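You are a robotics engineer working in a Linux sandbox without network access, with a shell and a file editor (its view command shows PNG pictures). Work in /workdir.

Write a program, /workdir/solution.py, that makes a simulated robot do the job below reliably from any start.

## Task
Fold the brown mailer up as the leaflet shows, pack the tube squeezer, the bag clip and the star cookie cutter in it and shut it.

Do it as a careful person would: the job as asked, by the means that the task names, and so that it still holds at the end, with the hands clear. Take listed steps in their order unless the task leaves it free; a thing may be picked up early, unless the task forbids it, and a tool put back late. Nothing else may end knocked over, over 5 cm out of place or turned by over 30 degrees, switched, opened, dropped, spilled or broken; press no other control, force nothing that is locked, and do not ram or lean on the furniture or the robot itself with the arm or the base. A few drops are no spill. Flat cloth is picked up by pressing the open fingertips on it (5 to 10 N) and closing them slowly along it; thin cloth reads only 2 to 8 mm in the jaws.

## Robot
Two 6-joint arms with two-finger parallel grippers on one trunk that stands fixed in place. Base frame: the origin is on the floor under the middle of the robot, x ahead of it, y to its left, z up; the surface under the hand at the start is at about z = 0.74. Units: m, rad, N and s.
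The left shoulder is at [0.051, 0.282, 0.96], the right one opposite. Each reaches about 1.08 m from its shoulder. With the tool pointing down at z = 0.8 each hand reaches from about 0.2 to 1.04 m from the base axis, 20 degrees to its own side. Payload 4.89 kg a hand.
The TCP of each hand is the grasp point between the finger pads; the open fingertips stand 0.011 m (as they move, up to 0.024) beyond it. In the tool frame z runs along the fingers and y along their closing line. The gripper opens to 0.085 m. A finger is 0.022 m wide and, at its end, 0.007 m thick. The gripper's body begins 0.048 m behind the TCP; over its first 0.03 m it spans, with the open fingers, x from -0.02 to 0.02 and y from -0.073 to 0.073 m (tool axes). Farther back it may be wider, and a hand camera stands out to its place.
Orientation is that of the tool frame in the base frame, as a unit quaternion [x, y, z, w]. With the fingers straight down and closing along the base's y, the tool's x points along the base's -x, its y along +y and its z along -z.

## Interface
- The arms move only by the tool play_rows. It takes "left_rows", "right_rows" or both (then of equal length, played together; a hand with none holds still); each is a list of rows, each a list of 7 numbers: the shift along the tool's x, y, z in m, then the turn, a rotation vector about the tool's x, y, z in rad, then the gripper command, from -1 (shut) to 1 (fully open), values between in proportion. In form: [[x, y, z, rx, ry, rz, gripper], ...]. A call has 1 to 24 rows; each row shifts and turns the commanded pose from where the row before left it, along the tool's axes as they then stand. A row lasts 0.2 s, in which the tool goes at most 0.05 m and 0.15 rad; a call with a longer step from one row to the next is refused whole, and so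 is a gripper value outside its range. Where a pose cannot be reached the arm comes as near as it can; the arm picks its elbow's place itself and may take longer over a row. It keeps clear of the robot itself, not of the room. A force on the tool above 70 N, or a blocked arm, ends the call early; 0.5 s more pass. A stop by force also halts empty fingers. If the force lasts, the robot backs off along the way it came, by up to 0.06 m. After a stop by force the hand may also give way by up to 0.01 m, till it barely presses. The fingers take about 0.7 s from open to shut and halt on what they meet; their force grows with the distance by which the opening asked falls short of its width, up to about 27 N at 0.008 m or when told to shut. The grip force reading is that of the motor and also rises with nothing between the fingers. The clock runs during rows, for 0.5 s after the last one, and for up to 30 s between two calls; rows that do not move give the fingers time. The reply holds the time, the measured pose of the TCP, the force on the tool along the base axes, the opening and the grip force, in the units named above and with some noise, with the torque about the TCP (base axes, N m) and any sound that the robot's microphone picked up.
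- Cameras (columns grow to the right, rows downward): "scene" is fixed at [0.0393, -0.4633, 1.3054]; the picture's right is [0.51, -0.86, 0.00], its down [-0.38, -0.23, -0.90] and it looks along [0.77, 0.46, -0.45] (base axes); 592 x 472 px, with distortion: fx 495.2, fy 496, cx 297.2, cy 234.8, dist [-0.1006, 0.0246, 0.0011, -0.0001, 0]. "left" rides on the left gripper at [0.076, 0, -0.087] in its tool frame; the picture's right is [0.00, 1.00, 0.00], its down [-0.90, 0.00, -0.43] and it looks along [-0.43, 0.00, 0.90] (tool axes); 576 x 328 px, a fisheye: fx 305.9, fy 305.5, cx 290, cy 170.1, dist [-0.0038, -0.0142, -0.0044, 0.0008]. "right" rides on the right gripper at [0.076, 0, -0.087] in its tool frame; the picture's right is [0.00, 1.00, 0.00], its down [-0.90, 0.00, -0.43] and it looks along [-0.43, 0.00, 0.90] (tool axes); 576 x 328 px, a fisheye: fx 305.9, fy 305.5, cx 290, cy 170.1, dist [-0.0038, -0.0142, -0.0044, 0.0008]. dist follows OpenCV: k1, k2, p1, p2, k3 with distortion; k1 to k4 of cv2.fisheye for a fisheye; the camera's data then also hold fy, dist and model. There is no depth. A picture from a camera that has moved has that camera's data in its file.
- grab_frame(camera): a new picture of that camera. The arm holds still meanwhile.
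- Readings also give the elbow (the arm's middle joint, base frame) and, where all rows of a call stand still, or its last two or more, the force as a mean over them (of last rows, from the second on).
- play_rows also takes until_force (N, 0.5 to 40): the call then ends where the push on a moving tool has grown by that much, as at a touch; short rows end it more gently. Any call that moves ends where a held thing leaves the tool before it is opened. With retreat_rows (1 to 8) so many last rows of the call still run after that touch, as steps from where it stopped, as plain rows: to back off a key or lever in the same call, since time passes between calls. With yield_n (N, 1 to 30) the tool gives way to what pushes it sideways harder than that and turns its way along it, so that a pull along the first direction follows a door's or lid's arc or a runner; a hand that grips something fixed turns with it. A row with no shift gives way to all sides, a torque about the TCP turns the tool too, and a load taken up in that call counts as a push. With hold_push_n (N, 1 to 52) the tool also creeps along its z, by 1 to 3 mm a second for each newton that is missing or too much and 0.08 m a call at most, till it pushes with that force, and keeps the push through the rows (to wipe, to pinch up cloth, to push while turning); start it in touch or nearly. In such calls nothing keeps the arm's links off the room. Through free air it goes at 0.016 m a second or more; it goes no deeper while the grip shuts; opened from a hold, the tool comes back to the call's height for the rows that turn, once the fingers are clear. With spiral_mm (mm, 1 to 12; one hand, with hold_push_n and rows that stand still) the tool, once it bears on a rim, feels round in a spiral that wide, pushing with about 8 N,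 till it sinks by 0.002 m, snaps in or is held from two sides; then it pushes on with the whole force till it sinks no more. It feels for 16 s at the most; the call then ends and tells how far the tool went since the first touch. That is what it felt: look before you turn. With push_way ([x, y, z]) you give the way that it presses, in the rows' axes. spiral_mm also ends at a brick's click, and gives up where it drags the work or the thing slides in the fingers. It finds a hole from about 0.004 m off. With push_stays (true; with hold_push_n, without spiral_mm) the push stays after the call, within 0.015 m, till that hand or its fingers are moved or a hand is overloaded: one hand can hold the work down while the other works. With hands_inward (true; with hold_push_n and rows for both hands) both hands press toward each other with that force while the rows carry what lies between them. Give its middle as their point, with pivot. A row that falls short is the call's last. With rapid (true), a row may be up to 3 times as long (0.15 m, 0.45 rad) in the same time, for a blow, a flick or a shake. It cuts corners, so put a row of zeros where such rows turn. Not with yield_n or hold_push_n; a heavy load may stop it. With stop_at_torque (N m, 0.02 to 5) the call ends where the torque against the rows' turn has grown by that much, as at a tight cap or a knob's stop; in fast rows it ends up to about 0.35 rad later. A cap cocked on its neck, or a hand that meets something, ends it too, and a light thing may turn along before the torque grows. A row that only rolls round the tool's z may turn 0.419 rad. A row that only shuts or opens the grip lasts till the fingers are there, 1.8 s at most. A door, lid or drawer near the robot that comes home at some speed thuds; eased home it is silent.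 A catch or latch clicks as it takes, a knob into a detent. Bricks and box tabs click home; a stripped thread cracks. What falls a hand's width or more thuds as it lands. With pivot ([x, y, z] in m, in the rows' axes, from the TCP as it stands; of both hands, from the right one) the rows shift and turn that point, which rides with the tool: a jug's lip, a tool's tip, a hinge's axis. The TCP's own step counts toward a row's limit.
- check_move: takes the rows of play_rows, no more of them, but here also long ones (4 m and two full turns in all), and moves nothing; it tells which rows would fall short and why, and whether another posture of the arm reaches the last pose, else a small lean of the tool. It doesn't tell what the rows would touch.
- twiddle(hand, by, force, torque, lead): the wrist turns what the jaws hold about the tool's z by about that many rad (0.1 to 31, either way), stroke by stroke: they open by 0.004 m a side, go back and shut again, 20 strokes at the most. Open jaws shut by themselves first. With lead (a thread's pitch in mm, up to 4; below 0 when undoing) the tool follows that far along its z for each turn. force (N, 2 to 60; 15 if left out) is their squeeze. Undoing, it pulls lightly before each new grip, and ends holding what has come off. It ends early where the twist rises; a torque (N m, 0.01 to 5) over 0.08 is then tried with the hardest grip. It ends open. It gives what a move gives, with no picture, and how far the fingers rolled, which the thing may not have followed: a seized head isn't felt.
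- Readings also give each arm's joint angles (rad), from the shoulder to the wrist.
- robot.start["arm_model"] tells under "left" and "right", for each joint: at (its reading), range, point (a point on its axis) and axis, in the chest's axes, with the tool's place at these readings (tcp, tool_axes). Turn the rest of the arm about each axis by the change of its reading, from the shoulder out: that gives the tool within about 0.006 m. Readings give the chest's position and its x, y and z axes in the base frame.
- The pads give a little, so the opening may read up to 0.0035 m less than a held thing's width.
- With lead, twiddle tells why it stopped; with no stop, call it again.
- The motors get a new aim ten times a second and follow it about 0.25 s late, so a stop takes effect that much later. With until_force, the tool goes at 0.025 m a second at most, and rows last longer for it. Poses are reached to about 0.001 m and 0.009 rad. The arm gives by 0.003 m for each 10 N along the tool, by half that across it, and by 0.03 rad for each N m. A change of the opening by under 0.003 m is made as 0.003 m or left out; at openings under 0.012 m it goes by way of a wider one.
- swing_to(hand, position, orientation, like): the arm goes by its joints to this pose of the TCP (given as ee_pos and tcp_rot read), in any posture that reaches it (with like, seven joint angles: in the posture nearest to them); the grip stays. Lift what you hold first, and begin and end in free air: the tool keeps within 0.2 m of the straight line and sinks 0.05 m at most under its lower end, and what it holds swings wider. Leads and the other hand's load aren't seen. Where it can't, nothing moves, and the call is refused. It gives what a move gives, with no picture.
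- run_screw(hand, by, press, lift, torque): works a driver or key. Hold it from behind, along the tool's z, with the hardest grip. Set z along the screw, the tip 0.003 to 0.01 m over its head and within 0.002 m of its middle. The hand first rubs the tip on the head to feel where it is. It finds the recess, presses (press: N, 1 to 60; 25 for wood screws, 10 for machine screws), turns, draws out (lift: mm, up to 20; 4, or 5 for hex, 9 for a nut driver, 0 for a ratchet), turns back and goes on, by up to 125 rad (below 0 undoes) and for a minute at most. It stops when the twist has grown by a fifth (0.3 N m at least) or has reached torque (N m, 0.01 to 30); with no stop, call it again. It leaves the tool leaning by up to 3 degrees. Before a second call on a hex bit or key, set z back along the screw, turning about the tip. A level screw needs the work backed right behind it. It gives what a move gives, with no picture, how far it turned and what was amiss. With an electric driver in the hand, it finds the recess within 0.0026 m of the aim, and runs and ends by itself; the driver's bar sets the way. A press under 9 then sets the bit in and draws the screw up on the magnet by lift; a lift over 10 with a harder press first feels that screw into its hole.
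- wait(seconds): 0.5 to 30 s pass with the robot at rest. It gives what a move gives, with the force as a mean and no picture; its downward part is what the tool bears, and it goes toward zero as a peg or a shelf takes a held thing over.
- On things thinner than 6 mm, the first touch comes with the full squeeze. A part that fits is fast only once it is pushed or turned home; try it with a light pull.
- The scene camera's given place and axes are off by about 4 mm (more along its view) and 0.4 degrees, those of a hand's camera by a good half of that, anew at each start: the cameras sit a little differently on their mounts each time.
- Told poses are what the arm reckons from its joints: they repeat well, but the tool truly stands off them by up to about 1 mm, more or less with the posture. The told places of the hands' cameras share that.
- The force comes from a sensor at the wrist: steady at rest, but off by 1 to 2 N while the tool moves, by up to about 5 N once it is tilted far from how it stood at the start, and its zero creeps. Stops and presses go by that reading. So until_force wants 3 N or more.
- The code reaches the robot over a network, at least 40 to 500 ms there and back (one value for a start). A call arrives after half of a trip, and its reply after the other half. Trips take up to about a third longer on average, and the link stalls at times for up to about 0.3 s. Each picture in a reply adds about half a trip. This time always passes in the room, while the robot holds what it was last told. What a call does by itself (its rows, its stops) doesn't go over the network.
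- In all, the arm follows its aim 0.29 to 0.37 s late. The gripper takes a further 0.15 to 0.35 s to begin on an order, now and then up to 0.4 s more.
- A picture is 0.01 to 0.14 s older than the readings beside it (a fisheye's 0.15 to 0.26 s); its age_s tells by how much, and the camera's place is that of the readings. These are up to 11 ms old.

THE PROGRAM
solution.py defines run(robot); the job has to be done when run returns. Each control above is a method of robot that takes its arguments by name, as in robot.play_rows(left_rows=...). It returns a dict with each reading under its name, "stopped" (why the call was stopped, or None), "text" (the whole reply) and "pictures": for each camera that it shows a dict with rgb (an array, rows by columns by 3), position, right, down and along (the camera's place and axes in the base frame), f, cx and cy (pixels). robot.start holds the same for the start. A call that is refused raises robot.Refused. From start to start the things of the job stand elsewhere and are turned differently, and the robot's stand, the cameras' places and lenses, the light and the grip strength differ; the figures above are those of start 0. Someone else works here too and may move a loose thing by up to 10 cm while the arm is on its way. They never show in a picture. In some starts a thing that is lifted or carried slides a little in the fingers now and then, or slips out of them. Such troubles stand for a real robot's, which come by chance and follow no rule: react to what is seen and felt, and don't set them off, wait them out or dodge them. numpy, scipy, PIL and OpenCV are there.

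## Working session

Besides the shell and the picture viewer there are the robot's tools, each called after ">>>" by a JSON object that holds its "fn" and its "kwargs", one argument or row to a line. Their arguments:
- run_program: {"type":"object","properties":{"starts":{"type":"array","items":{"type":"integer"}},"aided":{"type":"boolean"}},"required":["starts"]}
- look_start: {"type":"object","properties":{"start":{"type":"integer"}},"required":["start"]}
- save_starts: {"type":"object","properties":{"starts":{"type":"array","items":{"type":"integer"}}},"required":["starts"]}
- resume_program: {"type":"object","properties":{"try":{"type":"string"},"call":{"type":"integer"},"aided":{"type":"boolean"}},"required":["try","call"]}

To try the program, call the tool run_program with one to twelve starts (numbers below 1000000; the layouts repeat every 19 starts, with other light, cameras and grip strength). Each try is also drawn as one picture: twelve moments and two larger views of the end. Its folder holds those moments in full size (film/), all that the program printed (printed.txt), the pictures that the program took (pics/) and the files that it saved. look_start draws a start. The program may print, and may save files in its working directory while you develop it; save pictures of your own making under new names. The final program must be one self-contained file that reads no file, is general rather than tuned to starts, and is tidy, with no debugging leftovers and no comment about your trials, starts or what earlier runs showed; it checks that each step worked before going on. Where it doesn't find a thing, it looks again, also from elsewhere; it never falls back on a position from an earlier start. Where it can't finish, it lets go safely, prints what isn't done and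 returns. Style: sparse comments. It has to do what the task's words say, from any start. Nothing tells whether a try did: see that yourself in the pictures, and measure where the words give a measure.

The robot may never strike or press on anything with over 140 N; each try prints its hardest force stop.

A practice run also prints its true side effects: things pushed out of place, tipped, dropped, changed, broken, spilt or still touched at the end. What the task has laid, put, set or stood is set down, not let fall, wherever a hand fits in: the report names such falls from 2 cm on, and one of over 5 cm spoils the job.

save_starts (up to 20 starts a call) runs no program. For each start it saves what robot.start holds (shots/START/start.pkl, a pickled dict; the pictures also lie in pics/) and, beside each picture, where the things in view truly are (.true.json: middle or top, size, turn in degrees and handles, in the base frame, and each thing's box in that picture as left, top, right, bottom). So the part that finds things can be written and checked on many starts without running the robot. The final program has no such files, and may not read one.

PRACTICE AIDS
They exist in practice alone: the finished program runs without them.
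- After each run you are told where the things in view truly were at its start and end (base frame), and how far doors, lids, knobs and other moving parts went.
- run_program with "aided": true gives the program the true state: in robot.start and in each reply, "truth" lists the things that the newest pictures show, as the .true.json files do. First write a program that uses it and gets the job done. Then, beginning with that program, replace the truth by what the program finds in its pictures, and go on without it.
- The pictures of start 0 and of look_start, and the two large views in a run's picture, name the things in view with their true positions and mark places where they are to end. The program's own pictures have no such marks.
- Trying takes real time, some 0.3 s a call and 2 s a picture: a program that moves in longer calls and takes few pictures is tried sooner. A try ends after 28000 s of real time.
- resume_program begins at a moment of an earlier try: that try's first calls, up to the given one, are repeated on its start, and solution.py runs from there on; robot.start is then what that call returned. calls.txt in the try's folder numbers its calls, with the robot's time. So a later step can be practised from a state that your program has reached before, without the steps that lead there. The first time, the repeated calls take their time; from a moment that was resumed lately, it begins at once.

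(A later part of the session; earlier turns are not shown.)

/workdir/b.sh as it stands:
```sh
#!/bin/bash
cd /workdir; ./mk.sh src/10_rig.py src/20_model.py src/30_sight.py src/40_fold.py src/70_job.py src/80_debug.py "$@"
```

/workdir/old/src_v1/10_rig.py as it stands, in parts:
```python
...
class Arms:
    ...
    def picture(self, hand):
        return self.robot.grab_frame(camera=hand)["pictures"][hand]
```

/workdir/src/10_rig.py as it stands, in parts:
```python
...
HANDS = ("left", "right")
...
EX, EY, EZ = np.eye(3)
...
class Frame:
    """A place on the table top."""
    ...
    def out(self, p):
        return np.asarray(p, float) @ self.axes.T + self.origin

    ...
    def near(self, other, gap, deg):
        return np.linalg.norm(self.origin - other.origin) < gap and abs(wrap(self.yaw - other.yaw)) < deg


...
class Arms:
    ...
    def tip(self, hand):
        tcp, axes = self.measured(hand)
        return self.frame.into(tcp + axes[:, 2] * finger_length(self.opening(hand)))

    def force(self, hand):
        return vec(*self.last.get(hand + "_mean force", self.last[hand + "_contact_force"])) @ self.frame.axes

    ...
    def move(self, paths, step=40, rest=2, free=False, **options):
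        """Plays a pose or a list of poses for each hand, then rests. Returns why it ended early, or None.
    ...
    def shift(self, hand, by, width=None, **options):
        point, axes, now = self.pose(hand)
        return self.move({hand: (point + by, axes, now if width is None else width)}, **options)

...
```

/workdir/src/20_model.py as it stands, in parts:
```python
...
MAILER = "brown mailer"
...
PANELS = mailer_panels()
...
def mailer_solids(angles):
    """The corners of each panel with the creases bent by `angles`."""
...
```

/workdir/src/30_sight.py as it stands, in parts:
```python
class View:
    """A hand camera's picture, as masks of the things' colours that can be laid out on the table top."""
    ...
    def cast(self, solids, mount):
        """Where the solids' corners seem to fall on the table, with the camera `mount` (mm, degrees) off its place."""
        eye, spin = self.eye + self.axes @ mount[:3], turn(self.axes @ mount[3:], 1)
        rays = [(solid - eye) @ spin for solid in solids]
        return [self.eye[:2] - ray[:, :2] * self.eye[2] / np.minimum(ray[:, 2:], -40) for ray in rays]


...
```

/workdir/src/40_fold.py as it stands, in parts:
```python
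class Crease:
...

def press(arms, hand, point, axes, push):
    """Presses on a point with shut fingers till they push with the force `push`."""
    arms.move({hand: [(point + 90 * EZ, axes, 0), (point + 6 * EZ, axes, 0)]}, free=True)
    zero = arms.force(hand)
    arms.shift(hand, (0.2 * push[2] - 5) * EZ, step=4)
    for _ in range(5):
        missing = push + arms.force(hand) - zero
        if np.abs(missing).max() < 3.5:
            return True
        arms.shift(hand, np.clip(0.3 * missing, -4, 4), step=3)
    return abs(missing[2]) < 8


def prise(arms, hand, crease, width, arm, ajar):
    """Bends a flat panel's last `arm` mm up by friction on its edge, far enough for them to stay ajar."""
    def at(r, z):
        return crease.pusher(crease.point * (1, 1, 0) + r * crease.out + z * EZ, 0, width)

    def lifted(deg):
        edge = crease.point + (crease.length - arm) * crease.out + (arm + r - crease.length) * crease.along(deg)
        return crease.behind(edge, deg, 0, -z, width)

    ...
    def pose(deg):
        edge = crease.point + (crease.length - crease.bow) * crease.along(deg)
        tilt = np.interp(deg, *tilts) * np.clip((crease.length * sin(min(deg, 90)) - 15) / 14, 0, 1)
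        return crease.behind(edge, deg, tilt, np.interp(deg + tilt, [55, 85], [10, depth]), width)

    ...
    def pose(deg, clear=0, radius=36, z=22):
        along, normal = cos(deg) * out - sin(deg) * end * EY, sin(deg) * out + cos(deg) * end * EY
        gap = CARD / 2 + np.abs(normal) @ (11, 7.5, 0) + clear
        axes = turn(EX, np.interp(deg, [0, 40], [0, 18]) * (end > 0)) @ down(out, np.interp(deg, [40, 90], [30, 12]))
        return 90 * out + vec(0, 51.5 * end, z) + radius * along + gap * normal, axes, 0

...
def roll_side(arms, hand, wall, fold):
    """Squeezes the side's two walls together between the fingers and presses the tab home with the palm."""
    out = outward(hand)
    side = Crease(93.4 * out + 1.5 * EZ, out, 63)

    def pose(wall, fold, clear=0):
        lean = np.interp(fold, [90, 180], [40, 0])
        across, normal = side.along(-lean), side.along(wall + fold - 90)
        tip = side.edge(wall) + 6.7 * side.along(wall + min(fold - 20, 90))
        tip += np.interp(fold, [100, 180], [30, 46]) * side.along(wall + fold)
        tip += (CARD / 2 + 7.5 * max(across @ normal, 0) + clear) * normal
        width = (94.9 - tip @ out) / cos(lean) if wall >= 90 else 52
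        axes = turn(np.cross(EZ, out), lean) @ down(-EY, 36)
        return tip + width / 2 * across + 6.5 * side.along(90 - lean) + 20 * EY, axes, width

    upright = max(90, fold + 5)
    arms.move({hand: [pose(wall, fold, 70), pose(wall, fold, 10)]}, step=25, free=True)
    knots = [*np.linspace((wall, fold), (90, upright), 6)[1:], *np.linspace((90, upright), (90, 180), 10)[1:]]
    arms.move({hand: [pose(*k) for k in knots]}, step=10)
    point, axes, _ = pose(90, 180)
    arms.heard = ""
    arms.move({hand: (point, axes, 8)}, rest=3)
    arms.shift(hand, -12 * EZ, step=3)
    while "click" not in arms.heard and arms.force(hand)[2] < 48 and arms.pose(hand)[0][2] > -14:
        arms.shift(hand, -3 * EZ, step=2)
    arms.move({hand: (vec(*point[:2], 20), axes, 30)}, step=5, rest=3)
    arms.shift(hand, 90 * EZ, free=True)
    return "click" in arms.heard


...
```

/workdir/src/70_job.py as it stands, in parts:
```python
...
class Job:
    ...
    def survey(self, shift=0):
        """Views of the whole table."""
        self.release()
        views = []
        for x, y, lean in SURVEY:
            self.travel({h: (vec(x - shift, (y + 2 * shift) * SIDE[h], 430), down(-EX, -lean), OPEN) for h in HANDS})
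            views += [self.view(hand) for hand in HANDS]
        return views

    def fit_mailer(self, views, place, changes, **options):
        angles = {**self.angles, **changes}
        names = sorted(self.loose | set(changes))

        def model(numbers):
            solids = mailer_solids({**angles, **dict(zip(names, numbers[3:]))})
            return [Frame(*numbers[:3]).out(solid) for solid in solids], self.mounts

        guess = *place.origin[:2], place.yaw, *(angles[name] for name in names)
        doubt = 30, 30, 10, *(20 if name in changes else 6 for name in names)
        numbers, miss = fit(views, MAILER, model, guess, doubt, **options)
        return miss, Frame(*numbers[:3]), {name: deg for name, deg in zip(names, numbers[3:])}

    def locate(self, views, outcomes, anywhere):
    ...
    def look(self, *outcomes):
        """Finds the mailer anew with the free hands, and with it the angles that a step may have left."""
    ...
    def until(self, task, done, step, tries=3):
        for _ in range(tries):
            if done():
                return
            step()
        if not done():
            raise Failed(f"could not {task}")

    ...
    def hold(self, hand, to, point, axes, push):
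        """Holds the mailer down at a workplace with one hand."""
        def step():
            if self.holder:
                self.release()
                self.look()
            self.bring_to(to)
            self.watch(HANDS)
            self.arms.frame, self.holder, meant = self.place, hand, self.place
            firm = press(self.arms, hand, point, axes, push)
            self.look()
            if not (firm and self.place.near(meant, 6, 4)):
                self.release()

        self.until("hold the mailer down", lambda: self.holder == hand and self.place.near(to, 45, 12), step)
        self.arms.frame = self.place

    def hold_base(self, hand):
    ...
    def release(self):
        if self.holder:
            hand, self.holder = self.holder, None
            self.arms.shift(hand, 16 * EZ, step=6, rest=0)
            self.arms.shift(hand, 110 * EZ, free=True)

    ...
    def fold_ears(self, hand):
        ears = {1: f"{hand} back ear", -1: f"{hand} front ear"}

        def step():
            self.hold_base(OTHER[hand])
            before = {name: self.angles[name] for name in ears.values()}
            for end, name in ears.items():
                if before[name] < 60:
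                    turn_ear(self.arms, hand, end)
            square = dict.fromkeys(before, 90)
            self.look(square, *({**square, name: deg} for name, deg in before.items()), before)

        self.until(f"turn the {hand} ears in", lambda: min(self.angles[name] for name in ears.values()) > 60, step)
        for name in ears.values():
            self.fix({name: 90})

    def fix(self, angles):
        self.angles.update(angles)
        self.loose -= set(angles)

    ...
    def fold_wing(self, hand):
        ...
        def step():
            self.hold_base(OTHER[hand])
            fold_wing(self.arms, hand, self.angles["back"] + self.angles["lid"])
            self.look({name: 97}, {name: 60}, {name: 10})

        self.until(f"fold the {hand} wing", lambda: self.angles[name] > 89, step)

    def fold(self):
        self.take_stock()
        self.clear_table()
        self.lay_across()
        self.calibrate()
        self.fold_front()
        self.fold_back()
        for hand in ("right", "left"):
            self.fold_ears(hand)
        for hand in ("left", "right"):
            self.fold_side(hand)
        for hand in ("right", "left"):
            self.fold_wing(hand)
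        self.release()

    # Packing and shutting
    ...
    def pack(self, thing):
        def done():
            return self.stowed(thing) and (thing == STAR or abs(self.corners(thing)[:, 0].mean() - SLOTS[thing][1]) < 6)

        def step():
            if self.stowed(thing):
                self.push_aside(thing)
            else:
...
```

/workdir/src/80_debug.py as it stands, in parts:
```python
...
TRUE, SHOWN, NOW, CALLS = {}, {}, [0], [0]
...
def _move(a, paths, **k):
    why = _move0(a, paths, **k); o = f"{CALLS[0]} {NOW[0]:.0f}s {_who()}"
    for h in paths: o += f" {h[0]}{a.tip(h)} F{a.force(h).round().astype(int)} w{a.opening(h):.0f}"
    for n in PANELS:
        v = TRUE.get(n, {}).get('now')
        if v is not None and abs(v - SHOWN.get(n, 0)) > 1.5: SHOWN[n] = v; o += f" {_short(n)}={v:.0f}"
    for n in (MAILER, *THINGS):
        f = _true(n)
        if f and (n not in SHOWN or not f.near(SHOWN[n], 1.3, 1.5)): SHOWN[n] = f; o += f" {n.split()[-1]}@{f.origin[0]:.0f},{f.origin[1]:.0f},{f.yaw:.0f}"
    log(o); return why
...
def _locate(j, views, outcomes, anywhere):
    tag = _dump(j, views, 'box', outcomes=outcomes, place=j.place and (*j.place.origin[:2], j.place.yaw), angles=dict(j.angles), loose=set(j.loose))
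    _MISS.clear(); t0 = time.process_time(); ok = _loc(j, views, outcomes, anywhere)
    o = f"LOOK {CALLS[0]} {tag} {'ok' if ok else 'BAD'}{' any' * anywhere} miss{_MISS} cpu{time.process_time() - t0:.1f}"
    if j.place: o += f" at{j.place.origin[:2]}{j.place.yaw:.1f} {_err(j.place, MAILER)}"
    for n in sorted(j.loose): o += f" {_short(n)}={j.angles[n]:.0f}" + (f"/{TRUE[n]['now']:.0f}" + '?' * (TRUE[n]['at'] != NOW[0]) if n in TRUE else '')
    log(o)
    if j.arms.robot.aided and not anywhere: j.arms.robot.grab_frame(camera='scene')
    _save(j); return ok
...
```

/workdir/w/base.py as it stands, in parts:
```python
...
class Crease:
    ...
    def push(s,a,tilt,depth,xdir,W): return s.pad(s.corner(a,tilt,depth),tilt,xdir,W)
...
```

```bash
cd /workdir && cat > w/lib.py <<'E'
import pickle, sys, numpy as np, cv2
src=''.join(open(f'/workdir/src/{n}.py').read() for n in ('10_rig','20_model','30_sight','40_fold','70_job'))
exec(src, globals())
np.set_printoptions(precision=2, suppress=True, linewidth=200)
_N = {}
def load(p):
    d=pickle.load(open(p,'rb')); d['V']=[View(*v) for v in d['views']]; return d
def truth(d):
    t=d['true'][MAILER]; return Frame(1000*t['centre'][0],1000*t['centre'][1],t['yaw']), {n:d['true'][n]['now'] for n in PANELS if n in d['true'] and 'now' in d['true'][n]}
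def project(v,pts,mount):
    g=v.cast([pts],mount)[0]; g=np.c_[g,np.zeros(len(g))]
    x,y,z=((g-v.eye)@v.axes).T; p=v.picture; off=np.hypot(x,y)+1e-9; sl=np.arctan2(off,z); sc=sl*np.polyval([*p['dist'][::-1],1],sl**2)/off
    return np.c_[p['cx']+p['f']*sc*x,p['cy']+p['fy']*sc*y]
def overlay(v,solids,mount,k=2,img=None):
    im=cv2.resize((v.picture['rgb'] if img is None else img)[...,::-1].copy(),None,fx=k,fy=k,interpolation=cv2.INTER_CUBIC)
    for s in solids:
        n=len(s)//2; o=s[n:]; pts=np.vstack([np.linspace(a,b,6) for a,b in zip(o,np.roll(o,-1,0))])
        q=(project(v,pts,mount)+.5)*k-.5; cv2.polylines(im,[np.round(q*16).astype('i4')],True,(255,255,0),1,cv2.LINE_AA,4)
    return im
E
cat > w/t3.py <<'E'
from lib import *
d=load(sys.argv[1]); f,a=truth(d); out=[]
for v in d['V']:
    S=[f.out(s) for s in mailer_solids(a)]
    m=(np.dstack([v.masks[MAILER]*v.known[MAILER],v.masks[MAILER]*v.known[MAILER],1-v.known[MAILER]*(1-v.masks[MAILER])])*255).astype('u1')
    out.append(np.hstack([overlay(v,[],d['mounts'][v.hand],1.5),overlay(v,S,d['mounts'][v.hand],1.5,m)]))
cv2.imwrite('/workdir/w/a.png',np.vstack(out))
E
cd w && python3 t3.py ../runs/034_start2/v022_box.pkl
```

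```text
(no output)
```

View /workdir/w/a.png

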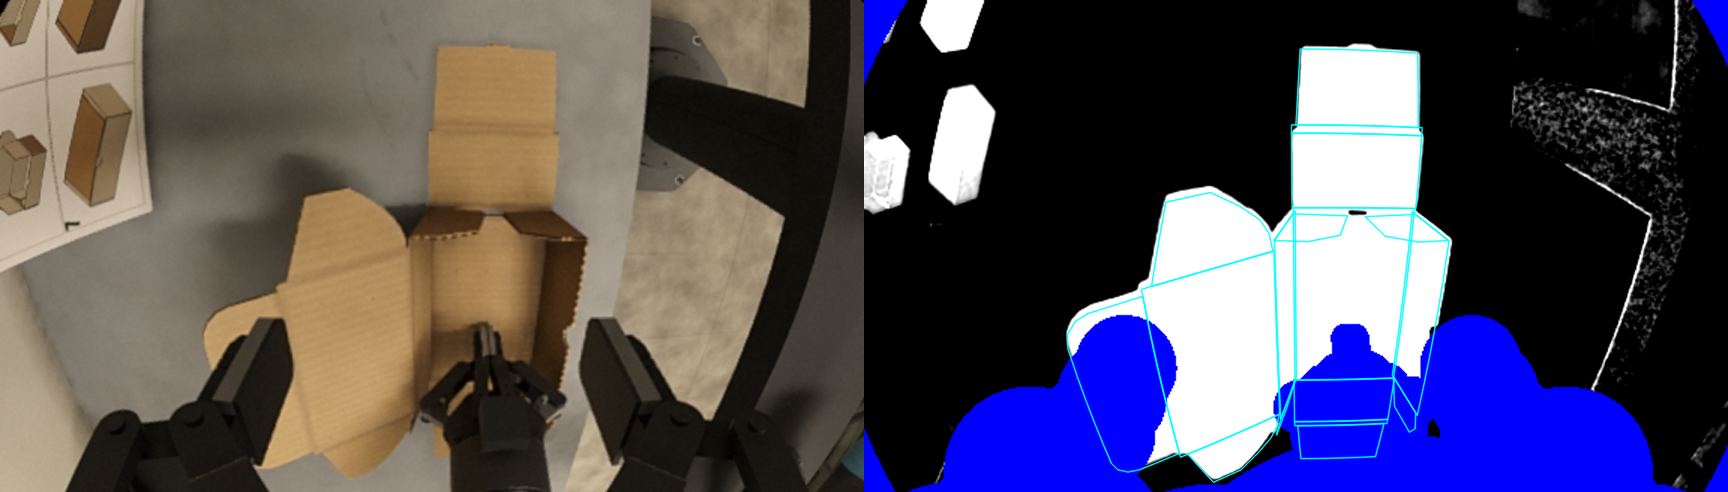

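```bash
cd /workdir && python3 - <<'E'
s=open('src/40_fold.py').read()
old=s[s.index("def press(arms"):s.index("def prise(")]
new='''def press(arms, hand, point, axes, push):
    """Presses on a point with shut fingers."""
    arms.move({hand: [(point + 90 * EZ, axes, 0), (point + 6 * EZ, axes, 0)]}, free=True)
    arms.shift(hand, (0.25 * push[2] - 5) * EZ, step=4)
    return bear(arms, hand, push)


def bear(arms, hand, push):
    """Moves a hand that is in touch till it pushes with the force `push`; tells whether it does."""
    for _ in range(5):
        missing = push + arms.force(hand)
        if np.abs(missing).max() < 4.5:
            break
        arms.shift(hand, np.clip(0.35 * missing, -5, 5), step=3)
    return abs(missing[2]) < 10


'''
s=s.replace(old,new)
s=s.replace('''    while "click" not in arms.heard and arms.force(hand)[2] < 48 and arms.pose(hand)[0][2] > -14:
''','''    while arms.force(hand)[2] < (30 if "click" in arms.heard else 58) and arms.pose(hand)[0][2] > -20:
''')
open('src/40_fold.py','w').write(s)

s=open('src/70_job.py').read()
s=s.replace('''        names = sorted(self.loose | set(changes))
''','''        names = sorted(name for name in self.loose | set(changes) if "ear" not in name)
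''')
s=s.replace('''        return miss, Frame(*numbers[:3]), {name: deg for name, deg in zip(names, numbers[3:])}
''','''        return miss, Frame(*numbers[:3]), {**changes, **dict(zip(names, numbers[3:]))}
''')
s=s.replace('''        self.until("hold the mailer down", lambda: self.holder == hand and self.place.near(to, 45, 12), step)
        self.arms.frame = self.place
''','''        def done():
            self.arms.frame = self.place
            return self.holder == hand and self.place.near(to, 45, 12) and bear(self.arms, hand, push)

        self.until("hold the mailer down", done, step)
''')
s=s.replace('''        for name in ears.values():
            self.fix({name: 90})
''','')
s=s.replace('''            self.look({name: 97}, {name: 60}, {name: 10})

        self.until(f"fold the {hand} wing", lambda: self.angles[name] > 89, step)
''','''            self.release()
            self.look({name: 97}, {name: 50}, {name: 5})

        self.until(f"fold the {hand} wing", lambda: self.angles[name] > 92, step)
''')
s=s.replace('''            self.fold_wing(hand)
        self.release()
''','''            self.fold_wing(hand)
''')
open('src/70_job.py','w').write(s)
s=open('src/80_debug.py').read()
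s=s.replace('''    for n in PANELS:
        v = TRUE''','''    for h in HANDS:
        if h not in paths and a.tip(h)[2] < 70 and abs(a.force(h)[2] - SHOWN.get(h, 0)) > 5: SHOWN[h] = a.force(h)[2]; o += f" hold{a.force(h).round().astype(int)}"
    for n in PANELS:
        v = TRUE''')
s=s.replace("for n in sorted(j.loose): o +=","for n in sorted(n for n in j.loose if 'ear' not in n or n in outcomes[0]): o +=")
open('src/80_debug.py','w').write(s)
E
./b.sh
```

```text
built
```

>>> {"fn": "run_program", "kwargs": {
  "starts": [4,0,2,1,3,9],
  "aided": true
}}

```text
start 4: the program ran to its end; ended at 1130 s after 540 calls; force stops 0; side effects: none; picture: runs/035_start4/film.png
truly, at the start (base frame, m): brown mailer middle [0.616, -0.037, 0.741], turned -101.0 degrees; tube squeezer middle [0.724, -0.266, 0.748], turned 28.0 degrees; brown mailer inside top [0.62, -0.038, 0.743], turned -101.0 degrees; bag clip middle [0.76, 0.167, 0.748], turned 44.0 degrees; star cookie cutter middle [0.602, 0.307, 0.748], turned 109.0 degrees; brown mailer right inner wall middle [0.58, -0.228, 0.741], turned to -0.0 degrees (shut 90.0, open 0.0); brown mailer right wall top middle [0.586, -0.194, 0.741], turned to -0.0 degrees (shut 90.0, open 0.0); brown mailer right front ear middle [0.515, -0.133, 0.741], turned to -0.0 degrees (shut 90.0, open 0.0); brown mailer right outer wall middle [0.593, -0.16, 0.741], turned to -0.0 degrees (shut 90.0, open 0.0); brown mailer left inner wall middle [0.653, 0.153, 0.741], turned to -0.0 degrees (shut 90.0, open 0.0); brown mailer right back ear middle [0.675, -0.163, 0.741], turned to 0.0 degrees (shut 90.0, open 0.0); brown mailer left wall top middle [0.647, 0.119, 0.741], turned to -0.0 degrees (shut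 90.0, open 0.0); brown mailer left front ear middle [0.558, 0.088, 0.741], turned to -0.0 degrees (shut 90.0, open 0.0); brown mailer left outer wall middle [0.64, 0.085, 0.741], turned to -0.0 degrees (shut 90.0, open 0.0); brown mailer front wall middle [0.535, -0.022, 0.741], turned to 0.0 degrees (shut 90.0, open 0.0); brown mailer left back ear middle [0.718, 0.058, 0.741], turned to 0.0 degrees (shut 90.0, open 0.0)
truly, at the end (base frame, m): brown mailer left wall top middle [0.564, 0.217, 0.805], turned to 87.7 degrees (shut 90.0, open 0.0); brown mailer right wall top middle [0.561, 0.036, 0.804], turned to 92.8 degrees (shut 90.0, open 0.0); brown mailer left lid wing middle [0.565, 0.205, 0.78], turned to 99.0 degrees (shut 90.0, open 0.0); brown mailer right lid wing middle [0.563, 0.048, 0.779], turned to 99.2 degrees (shut 90.0, open 0.0); brown mailer left outer wall middle [0.564, 0.22, 0.773], turned to 89.6 degrees (shut 90.0, open 0.0); brown mailer right outer wall middle [0.561, 0.033, 0.773], turned to 89.6 degrees (shut 90.0, open 0.0); brown mailer left inner wall middle [0.564, 0.213, 0.774], turned to 91.6 degrees (shut 90.0, open 0.0); brown mailer right inner wall middle [0.561, 0.04, 0.774], turned to 86.6 degrees (shut 90.0, open 0.0); brown mailer lid middle [0.563, 0.127, 0.802], turned to 91.5 degrees (shut 90.0, open 0.0); brown mailer back wall middle [0.613, 0.126, 0.773], turned to 91.1 degrees (shut 90.0, open 0.0); brown mailer front wall middle [0.511, 0.127, 0.773], turned to 89.3 degrees (shut 90.0, open 0.0); leaflet middle [0.985, -0.178, 0.873], turned -104.0 degrees
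truly, parts that move: brown mailer right inner wall turns from 90 (shut) to 0 (open) degrees: -0 at the start, -0 to 120.5 on the way, 86.6 at the end; brown mailer right wall top turns from 90 (shut) to 0 (open) degrees: -0 at the start, -0.4 to 93.8 on the way, 92.8 at the end; brown mailer right front ear turns from 90 (shut) to 0 (open) degrees: -0 at the start, -23 to 155.3 on the way, 89.4 at the end; brown mailer right outer wall turns from 90 (shut) to 0 (open) degrees: -0 at the start, -0.1 to 90.4 on the way, 89.6 at the end; brown mailer left inner wall turns from 90 (shut) to 0 (open) degrees: -0 at the start, -0 to 121.1 on the way, 91.6 at the end; brown mailer right back ear turns from 90 (shut) to 0 (open) degrees: 0 at the start, -27.9 to 150.5 on the way, 90 at the end; brown mailer left wall top turns from 90 (shut) to 0 (open) degrees: -0 at the start, -0 to 89 on the way, 87.7 at the end; brown mailer left front ear turns from 90 (shut) to 0 (open) degrees: -0 at the start, -23 to 152.3 on the way, 89.4 at the end
Stopped: could not shut the lid. Not done: shut the mailer.
end 540 1129.8

start 0: the program ran to its end; ended at 944 s after 458 calls; force stops 0; side effects: none; picture: runs/035_start0/film.png
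truly, at the start (base frame, m): brown mailer middle [0.743, -0.037, 0.741], turned -118.0 degrees; tube squeezer middle [0.766, -0.257, 0.748], turned -93.0 degrees; brown mailer inside top [0.746, -0.039, 0.743], turned -118.0 degrees; bag clip middle [0.793, 0.292, 0.748], turned -39.0 degrees; star cookie cutter middle [0.709, 0.412, 0.748], turned -161.0 degrees; brown mailer right inner wall middle [0.651, -0.207, 0.741], turned to -0.0 degrees (shut 90.0, open 0.0); brown mailer right wall top middle [0.667, -0.177, 0.741], turned to -0.0 degrees (shut 90.0, open 0.0); brown mailer right outer wall middle [0.683, -0.147, 0.741], turned to -0.0 degrees (shut 90.0, open 0.0); brown mailer right front ear middle [0.618, -0.097, 0.741], turned to -0.0 degrees (shut 90.0, open 0.0); brown mailer left front ear middle [0.724, 0.101, 0.741], turned to -0.0 degrees (shut 90.0, open 0.0); brown mailer right back ear middle [0.761, -0.174, 0.741], turned to 0.0 degrees (shut 90.0, open 0.0); brown mailer front wall middle [0.67, 0.003, 0.741], turned to 0.0 degrees (shut 90.0, open 0.0); brown mailer right lid wing middle [0.837, -0.207, 0.741], turned to 0.0 degrees (shut 90.0, open 0.0); brown mailer left wall top middle [0.819, 0.104, 0.741], turned to -0.0 degrees (shut 90.0, open 0.0); brown mailer left inner wall middle [0.835, 0.134, 0.741], turned to -0.0 degrees (shut 90.0, open 0.0); brown mailer left outer wall middle [0.802, 0.073, 0.741], turned to -0.0 degrees (shut 90.0, open 0.0)
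truly, at the end (base frame, m): brown mailer right wall top middle [0.671, 0.035, 0.804], turned to 91.7 degrees (shut 90.0, open 0.0); brown mailer left wall top middle [0.666, 0.215, 0.805], turned to 85.3 degrees (shut 90.0, open 0.0); brown mailer right lid wing middle [0.672, 0.047, 0.779], turned to 99.3 degrees (shut 90.0, open 0.0); brown mailer left lid wing middle [0.668, 0.203, 0.779], turned to 99.2 degrees (shut 90.0, open 0.0); brown mailer right outer wall middle [0.671, 0.032, 0.773], turned to 89.6 degrees (shut 90.0, open 0.0); brown mailer left outer wall middle [0.666, 0.218, 0.773], turned to 89.6 degrees (shut 90.0, open 0.0); brown mailer right inner wall middle [0.671, 0.039, 0.774], turned to 87.7 degrees (shut 90.0, open 0.0); brown mailer left inner wall middle [0.666, 0.211, 0.774], turned to 94.0 degrees (shut 90.0, open 0.0); brown mailer lid middle [0.669, 0.125, 0.802], turned to 91.5 degrees (shut 90.0, open 0.0); brown mailer back wall middle [0.719, 0.126, 0.773], turned to 91.1 degrees (shut 90.0, open 0.0); brown mailer front wall middle [0.617, 0.124, 0.773], turned to 89.3 degrees (shut 90.0, open 0.0)
truly, parts that move: brown mailer right inner wall turns from 90 (shut) to 0 (open) degrees: -0 at the start, -0.1 to 121.4 on the way, 87.7 at the end; brown mailer right wall top turns from 90 (shut) to 0 (open) degrees: -0 at the start, -0 to 91.9 on the way, 91.7 at the end; brown mailer right outer wall turns from 90 (shut) to 0 (open) degrees: -0 at the start, -0 to 90.4 on the way, 89.6 at the end; brown mailer right front ear turns from 90 (shut) to 0 (open) degrees: -0 at the start, -20.9 to 156.9 on the way, 89.4 at the end; brown mailer left front ear turns from 90 (shut) to 0 (open) degrees: -0 at the start, -20.9 to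 152.2 on the way, 89.4 at the end; brown mailer right back ear turns from 90 (shut) to 0 (open) degrees: 0 at the start, -27 to 149.2 on the way, 90.4 at the end; brown mailer front wall turns from 90 (shut) to 0 (open) degrees: 0 at the start, 0 to 144 on the way, 89.3 at the end; brown mailer right lid wing turns from 90 (shut) to 0 (open) degrees: 0 at the start, 0 to 168.7 on the way, 99.3 at the end
end 458 943.2

start 2: the program ran to its end; ended at 774 s after 372 calls; force stops 0; side effects: none; picture: runs/035_start2/film.png
truly, at the start (base frame, m): brown mailer middle [0.468, 0.055, 0.741], turned -83.0 degrees; tube squeezer middle [0.561, -0.269, 0.748], turned -170.0 degrees; brown mailer inside top [0.472, 0.055, 0.743], turned -83.0 degrees; bag clip middle [0.688, 0.27, 0.748], turned -71.0 degrees; star cookie cutter middle [0.464, 0.381, 0.748], turned -159.0 degrees; brown mailer right back ear middle [0.562, -0.047, 0.741], turned to 0.0 degrees (shut 90.0, open 0.0); brown mailer right wall top middle [0.487, -0.104, 0.741], turned to -0.0 degrees (shut 90.0, open 0.0); brown mailer right inner wall middle [0.491, -0.138, 0.741], turned to -0.0 degrees (shut 90.0, open 0.0); brown mailer right outer wall middle [0.483, -0.07, 0.741], turned to -0.0 degrees (shut 90.0, open 0.0); brown mailer right lid wing middle [0.644, -0.03, 0.741], turned to 0.0 degrees (shut 90.0, open 0.0); stock carton middle [0.965, 0.55, 0.85], turned -94.0 degrees; brown mailer right front ear middle [0.401, -0.067, 0.741], turned to -0.0 degrees (shut 90.0, open 0.0); brown mailer back wall middle [0.55, 0.065, 0.741], turned to -0.0 degrees (shut 90.0, open 0.0); brown mailer lid middle [0.631, 0.075, 0.741], turned to -0.0 degrees (shut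 90.0, open 0.0); brown mailer front wall middle [0.386, 0.044, 0.741], turned to 0.0 degrees (shut 90.0, open 0.0); stock carton middle [0.965, 0.56, 0.78], turned -87.0 degrees
truly, at the end (base frame, m): brown mailer middle [0.501, 0.237, 0.741], turned -92.0 degrees; tube squeezer middle [0.502, 0.177, 0.751], turned 177.0 degrees; brown mailer inside top [0.505, 0.237, 0.743], turned -92.0 degrees; bag clip middle [0.438, 0.52, 0.748], turned 0.0 degrees; star cookie cutter middle [0.559, 0.526, 0.748], turned -146.0 degrees; brown mailer right lid wing middle [0.57, 0.153, 0.856], turned to 91.8 degrees (shut 90.0, open 0.0); brown mailer right wall top middle [0.497, 0.147, 0.804], turned to 92.8 degrees (shut 90.0, open 0.0); brown mailer tuck flap middle [0.645, 0.231, 0.894], turned to 0.9 degrees (shut 90.0, open 0.0); brown mailer lid middle [0.589, 0.233, 0.839], turned to -44.6 degrees (shut 90.0, open 0.0); brown mailer right inner wall middle [0.497, 0.151, 0.774], turned to 86.6 degrees (shut 90.0, open 0.0); brown mailer right outer wall middle [0.497, 0.144, 0.773], turned to 89.6 degrees (shut 90.0, open 0.0); brown mailer right back ear middle [0.527, 0.146, 0.772], turned to 89.4 degrees (shut 90.0, open 0.0); brown mailer left lid wing middle [0.577, 0.312, 0.856], turned to 99.5 degrees (shut 90.0, open 0.0); brown mailer back wall middle [0.553, 0.235, 0.773], turned to 88.9 degrees (shut 90.0, open 0.0); brown mailer front wall middle [0.449, 0.239, 0.773], turned to 89.6 degrees (shut 90.0, open 0.0); brown mailer left wall top middle [0.505, 0.327, 0.805], turned to 82.9 degrees (shut 90.0, open 0.0)
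truly, parts that move: brown mailer right back ear turns from 90 (shut) to 0 (open) degrees: 0 at the start, -27.6 to 149.4 on the way, 89.4 at the end; brown mailer right wall top turns from 90 (shut) to 0 (open) degrees: -0 at the start, -0.3 to 94.1 on the way, 92.8 at the end; brown mailer right inner wall turns from 90 (shut) to 0 (open) degrees: -0 at the start, -0 to 120 on the way, 86.6 at the end; brown mailer right outer wall turns from 90 (shut) to 0 (open) degrees: -0 at the start, -0.1 to 90.4 on the way, 89.6 at the end; brown mailer right lid wing turns from 90 (shut) to 0 (open) degrees: 0 at the start, 0 to 168.2 on the way, 91.8 at the end; brown mailer right front ear turns from 90 (shut) to 0 (open) degrees: -0 at the start, -23.4 to 150.7 on the way, 89.4 at the end; brown mailer back wall turns from 90 (shut) to 0 (open) degrees: -0 at the start, -0 to 146.3 on the way, 88.9 at the end; brown mailer lid turns from 90 (shut) to 0 (open) degrees: -0 at the start, -75.5 to 28.5 on the way, -44.6 at the end
Stopped: could not grip the tube squeezer. Not done: pack the tube squeezer, pack the bag clip, pack the star cookie cutter, shut the mailer.
end 372 773.8

start 1: the program ran to its end; ended at 785 s after 373 calls; force stops 1, the hardest at 70 N; side effects: none; picture: runs/035_start1/film.png
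truly, at the start (base frame, m): brown mailer middle [0.62, -0.101, 0.741], turned 35.0 degrees; tube squeezer middle [0.498, -0.389, 0.748], turned -64.0 degrees; brown mailer inside top [0.617, -0.098, 0.743], turned 35.0 degrees; bag clip middle [0.554, 0.353, 0.748], turned 174.0 degrees; star cookie cutter middle [0.583, 0.205, 0.748], turned -36.0 degrees; brown mailer left front ear middle [0.574, -0.232, 0.741], turned to -0.0 degrees (shut 90.0, open 0.0); brown mailer front wall middle [0.667, -0.169, 0.741], turned to 0.0 degrees (shut 90.0, open 0.0); brown mailer left outer wall middle [0.517, -0.173, 0.741], turned to -0.0 degrees (shut 90.0, open 0.0); brown mailer left wall top middle [0.489, -0.193, 0.741], turned to -0.0 degrees (shut 90.0, open 0.0); brown mailer left inner wall middle [0.461, -0.212, 0.741], turned to -0.0 degrees (shut 90.0, open 0.0); brown mailer right front ear middle [0.759, -0.103, 0.741], turned to -0.0 degrees (shut 90.0, open 0.0); brown mailer left back ear middle [0.481, -0.099, 0.741], turned to 0.0 degrees (shut 90.0, open 0.0); brown mailer back wall middle [0.572, -0.033, 0.741], turned to -0.0 degrees (shut 90.0, open 0.0); brown mailer right outer wall middle [0.722, -0.029, 0.741], turned to -0.0 degrees (shut 90.0, open 0.0); brown mailer tuck flap middle [0.481, 0.097, 0.741], turned to -0.0 degrees (shut 90.0, open 0.0); brown mailer right wall top middle [0.751, -0.009, 0.741], turned to -0.0 degrees (shut 90.0, open 0.0)
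truly, at the end (base frame, m): brown mailer middle [0.537, 0.231, 0.741], turned -94.0 degrees; tube squeezer middle [0.537, 0.175, 0.751], turned -5.0 degrees; brown mailer inside top [0.541, 0.231, 0.743], turned -94.0 degrees; bag clip middle [0.492, 0.52, 0.748], turned 180.0 degrees; star cookie cutter middle [0.609, 0.515, 0.748], turned -36.0 degrees; brown mailer right lid wing middle [0.605, 0.148, 0.856], turned to 99.2 degrees (shut 90.0, open 0.0); brown mailer right wall top middle [0.532, 0.141, 0.804], turned to 93.0 degrees (shut 90.0, open 0.0); brown mailer tuck flap middle [0.681, 0.222, 0.894], turned to 0.9 degrees (shut 90.0, open 0.0); brown mailer lid middle [0.626, 0.226, 0.839], turned to -44.5 degrees (shut 90.0, open 0.0); brown mailer right inner wall middle [0.532, 0.145, 0.773], turned to 86.3 degrees (shut 90.0, open 0.0); brown mailer right outer wall middle [0.531, 0.138, 0.773], turned to 89.6 degrees (shut 90.0, open 0.0); brown mailer left lid wing middle [0.615, 0.305, 0.856], turned to 99.5 degrees (shut 90.0, open 0.0); brown mailer back wall middle [0.589, 0.228, 0.773], turned to 88.9 degrees (shut 90.0, open 0.0); brown mailer front wall middle [0.486, 0.235, 0.773], turned to 89.6 degrees (shut 90.0, open 0.0); brown mailer left wall top middle [0.543, 0.321, 0.805], turned to 83.1 degrees (shut 90.0, open 0.0); brown mailer left inner wall middle [0.543, 0.318, 0.775], turned to 96.2 degrees (shut 90.0, open 0.0)
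truly, parts that move: brown mailer left front ear turns from 90 (shut) to 0 (open) degrees: -0 at the start, -25.5 to 154.4 on the way, 89.4 at the end; brown mailer front wall turns from 90 (shut) to 0 (open) degrees: 0 at the start, 0 to 145.7 on the way, 89.6 at the end; brown mailer left outer wall turns from 90 (shut) to 0 (open) degrees: -0 at the start, -0.1 to 90.4 on the way, 89.6 at the end; brown mailer left wall top turns from 90 (shut) to 0 (open) degrees: -0 at the start, -0.1 to 83.5 on the way, 83.1 at the end; brown mailer left inner wall turns from 90 (shut) to 0 (open) degrees: -0 at the start, -0 to 120.1 on the way, 96.2 at the end; brown mailer right front ear turns from 90 (shut) to 0 (open) degrees: -0 at the start, -25.5 to 152.7 on the way, 89.4 at the end; brown mailer left back ear turns from 90 (shut) to 0 (open) degrees: 0 at the start, -27.9 to 149.9 on the way, 89.4 at the end; brown mailer back wall turns from 90 (shut) to 0 (open) degrees: -0 at the start, -0 to 146.6 on the way, 88.9 at the end
Stopped: could not grip the tube squeezer. Not done: pack the tube squeezer, pack the bag clip, pack the star cookie cutter, shut the mailer.
end 373 784.8

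start 3: the program ran to its end; ended at 967 s after 409 calls; force stops 0; side effects: none; picture: runs/035_start3/film.png
truly, at the start (base frame, m): brown mailer middle [0.754, 0.107, 0.741], turned -109.0 degrees; tube squeezer middle [0.659, -0.201, 0.748], turned 51.0 degrees; brown mailer inside top [0.757, 0.106, 0.743], turned -109.0 degrees; bag clip middle [0.699, 0.361, 0.748], turned 95.0 degrees; star cookie cutter middle [0.581, 0.178, 0.748], turned 116.0 degrees; brown mailer right inner wall middle [0.69, -0.076, 0.741], turned to -0.0 degrees (shut 90.0, open 0.0); brown mailer right wall top middle [0.701, -0.044, 0.741], turned to -0.0 degrees (shut 90.0, open 0.0); brown mailer right outer wall middle [0.713, -0.011, 0.741], turned to -0.0 degrees (shut 90.0, open 0.0); brown mailer right front ear middle [0.64, 0.028, 0.741], turned to -0.0 degrees (shut 90.0, open 0.0); brown mailer left front ear middle [0.714, 0.24, 0.741], turned to -0.0 degrees (shut 90.0, open 0.0); brown mailer left inner wall middle [0.817, 0.29, 0.741], turned to -0.0 degrees (shut 90.0, open 0.0); brown mailer right back ear middle [0.794, -0.026, 0.741], turned to 0.0 degrees (shut 90.0, open 0.0); brown mailer left wall top middle [0.806, 0.258, 0.741], turned to -0.0 degrees (shut 90.0, open 0.0); brown mailer left outer wall middle [0.795, 0.225, 0.741], turned to -0.0 degrees (shut 90.0, open 0.0); brown mailer front wall middle [0.676, 0.134, 0.741], turned to 0.0 degrees (shut 90.0, open 0.0); brown mailer right lid wing middle [0.874, -0.046, 0.741], turned to 0.0 degrees (shut 90.0, open 0.0)
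truly, at the end (base frame, m): brown mailer middle [0.614, 0.117, 0.741], turned -90.0 degrees; tube squeezer middle [0.659, -0.201, 0.748], turned 51.0 degrees; brown mailer inside top [0.618, 0.117, 0.743], turned -90.0 degrees; bag clip middle [0.588, 0.521, 0.748], turned -180.0 degrees; star cookie cutter middle [0.708, 0.518, 0.748], turned 106.0 degrees; brown mailer left lid wing middle [0.715, 0.222, 0.835], turned to -0.1 degrees (shut 90.0, open 0.0); brown mailer lid middle [0.715, 0.117, 0.835], turned to -41.9 degrees (shut 90.0, open 0.0); brown mailer tuck flap middle [0.775, 0.117, 0.884], turned to 0.7 degrees (shut 90.0, open 0.0); brown mailer right lid wing middle [0.714, 0.012, 0.835], turned to 0.1 degrees (shut 90.0, open 0.0); brown mailer left inner wall middle [0.614, 0.279, 0.797], turned to 98.4 degrees (shut 90.0, open 0.0); brown mailer right back ear middle [0.648, 0.026, 0.775], turned to 87.2 degrees (shut 90.0, open 0.0); brown mailer right front ear middle [0.582, 0.026, 0.773], turned to 87.4 degrees (shut 90.0, open 0.0); brown mailer front wall middle [0.56, 0.117, 0.773], turned to 84.9 degrees (shut 90.0, open 0.0); brown mailer back wall middle [0.671, 0.117, 0.773], turned to 80.5 degrees (shut 90.0, open 0.0); brown mailer left back ear middle [0.649, 0.213, 0.775], turned to 75.0 degrees (shut 90.0, open 0.0); brown mailer left wall top middle [0.614, 0.27, 0.768], turned to -44.6 degrees (shut 90.0, open 0.0)
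truly, parts that move: brown mailer right inner wall turns from 90 (shut) to 0 (open) degrees: -0 at the start, -0 to 0.2 on the way, -0 at the end; brown mailer right wall top turns from 90 (shut) to 0 (open) degrees: -0 at the start, -0.2 to 0.2 on the way, -0.1 at the end; brown mailer right outer wall turns from 90 (shut) to 0 (open) degrees: -0 at the start, -0.3 to 0.2 on the way, 0.2 at the end; brown mailer right front ear turns from 90 (shut) to 0 (open) degrees: -0 at the start, -21.6 to 150.7 on the way, 87.4 at the end; brown mailer left front ear turns from 90 (shut) to 0 (open) degrees: -0 at the start, -21.6 to 152.8 on the way, 81.3 at the end; brown mailer left inner wall turns from 90 (shut) to 0 (open) degrees: -0 at the start, -0 to 166.6 on the way, 98.4 at the end; brown mailer right back ear turns from 90 (shut) to 0 (open) degrees: 0 at the start, -27.9 to 150.6 on the way, 87.2 at the end; brown mailer left wall top turns from 90 (shut) to 0 (open) degrees: -0 at the start, -91.7 to 13.3 on the way, -44.6 at the end
Stopped: could not lock the left side wall. Not done: fold the mailer, pack the tube squeezer, pack the bag clip, pack the star cookie cutter, shut the mailer.
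end 409 966.4

start 9: the program ran to its end; ended at 848 s after 415 calls; force stops 3, the hardest at 70 N; side effects: none; picture: runs/035_start9/film.png
truly, at the start (base frame, m): brown mailer middle [0.701, 0.119, 0.741], turned 143.0 degrees; tube squeezer middle [0.616, -0.274, 0.748], turned 8.0 degrees; brown mailer inside top [0.699, 0.116, 0.743], turned 143.0 degrees; bag clip middle [0.861, 0.299, 0.748], turned -26.0 degrees; star cookie cutter middle [0.541, 0.358, 0.748], turned -160.0 degrees; brown mailer tuck flap middle [0.554, -0.073, 0.741], turned to -0.0 degrees (shut 90.0, open 0.0); brown mailer lid middle [0.601, -0.012, 0.741], turned to -0.0 degrees (shut 90.0, open 0.0); brown mailer left lid wing middle [0.685, -0.075, 0.741], turned to 0.0 degrees (shut 90.0, open 0.0); brown mailer right lid wing middle [0.518, 0.052, 0.741], turned to 0.0 degrees (shut 90.0, open 0.0); brown mailer back wall middle [0.651, 0.053, 0.741], turned to -0.0 degrees (shut 90.0, open 0.0); brown mailer right inner wall middle [0.547, 0.237, 0.741], turned to -0.0 degrees (shut 90.0, open 0.0); brown mailer left back ear middle [0.741, -0.014, 0.741], turned to 0.0 degrees (shut 90.0, open 0.0); brown mailer right wall top middle [0.574, 0.216, 0.741], turned to -0.0 degrees (shut 90.0, open 0.0); brown mailer right front ear middle [0.661, 0.252, 0.741], turned to -0.0 degrees (shut 90.0, open 0.0); brown mailer right outer wall middle [0.601, 0.195, 0.741], turned to -0.0 degrees (shut 90.0, open 0.0); brown mailer right back ear middle [0.562, 0.123, 0.741], turned to 0.0 degrees (shut 90.0, open 0.0)
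truly, at the end (base frame, m): brown mailer middle [0.539, 0.239, 0.741], turned -95.0 degrees; tube squeezer middle [0.538, 0.178, 0.751], turned -6.0 degrees; brown mailer inside top [0.543, 0.239, 0.743], turned -95.0 degrees; bag clip middle [0.488, 0.521, 0.748], turned 0.0 degrees; star cookie cutter middle [0.607, 0.526, 0.748], turned -146.0 degrees; brown mailer right lid wing middle [0.604, 0.152, 0.856], turned to 92.9 degrees (shut 90.0, open 0.0); brown mailer right wall top middle [0.531, 0.149, 0.804], turned to 92.9 degrees (shut 90.0, open 0.0); brown mailer tuck flap middle [0.682, 0.227, 0.894], turned to 0.9 degrees (shut 90.0, open 0.0); brown mailer lid middle [0.627, 0.231, 0.839], turned to -44.7 degrees (shut 90.0, open 0.0); brown mailer right inner wall middle [0.532, 0.153, 0.774], turned to 86.5 degrees (shut 90.0, open 0.0); brown mailer right outer wall middle [0.531, 0.146, 0.773], turned to 89.6 degrees (shut 90.0, open 0.0); brown mailer left lid wing middle [0.618, 0.311, 0.856], turned to 99.6 degrees (shut 90.0, open 0.0); brown mailer back wall middle [0.591, 0.234, 0.773], turned to 88.9 degrees (shut 90.0, open 0.0); brown mailer front wall middle [0.487, 0.243, 0.773], turned to 89.5 degrees (shut 90.0, open 0.0); brown mailer left wall top middle [0.547, 0.329, 0.805], turned to 82.3 degrees (shut 90.0, open 0.0); brown mailer left inner wall middle [0.546, 0.325, 0.775], turned to 97.0 degrees (shut 90.0, open 0.0)
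truly, parts that move: brown mailer tuck flap turns from 90 (shut) to 0 (open) degrees: -0 at the start, -0 to 10.5 on the way, 0.9 at the end; brown mailer lid turns from 90 (shut) to 0 (open) degrees: -0 at the start, -75.6 to 25.7 on the way, -44.7 at the end; brown mailer left lid wing turns from 90 (shut) to 0 (open) degrees: 0 at the start, 0 to 169.2 on the way, 99.6 at the end; brown mailer right lid wing turns from 90 (shut) to 0 (open) degrees: 0 at the start, -0.1 to 168.3 on the way, 92.9 at the end; brown mailer back wall turns from 90 (shut) to 0 (open) degrees: -0 at the start, -0 to 146.7 on the way, 88.9 at the end; brown mailer right inner wall turns from 90 (shut) to 0 (open) degrees: -0 at the start, -0 to 118.2 on the way, 86.5 at the end; brown mailer left back ear turns from 90 (shut) to 0 (open) degrees: 0 at the start, -27.9 to 149.9 on the way, 89.4 at the end; brown mailer right wall top turns from 90 (shut) to 0 (open) degrees: -0 at the start, -0.4 to 94.1 on the way, 92.9 at the end
Stopped: could not grip the tube squeezer. Not done: pack the tube squeezer, pack the bag clip, pack the star cookie cutter, shut the mailer.
end 415 847.7
```

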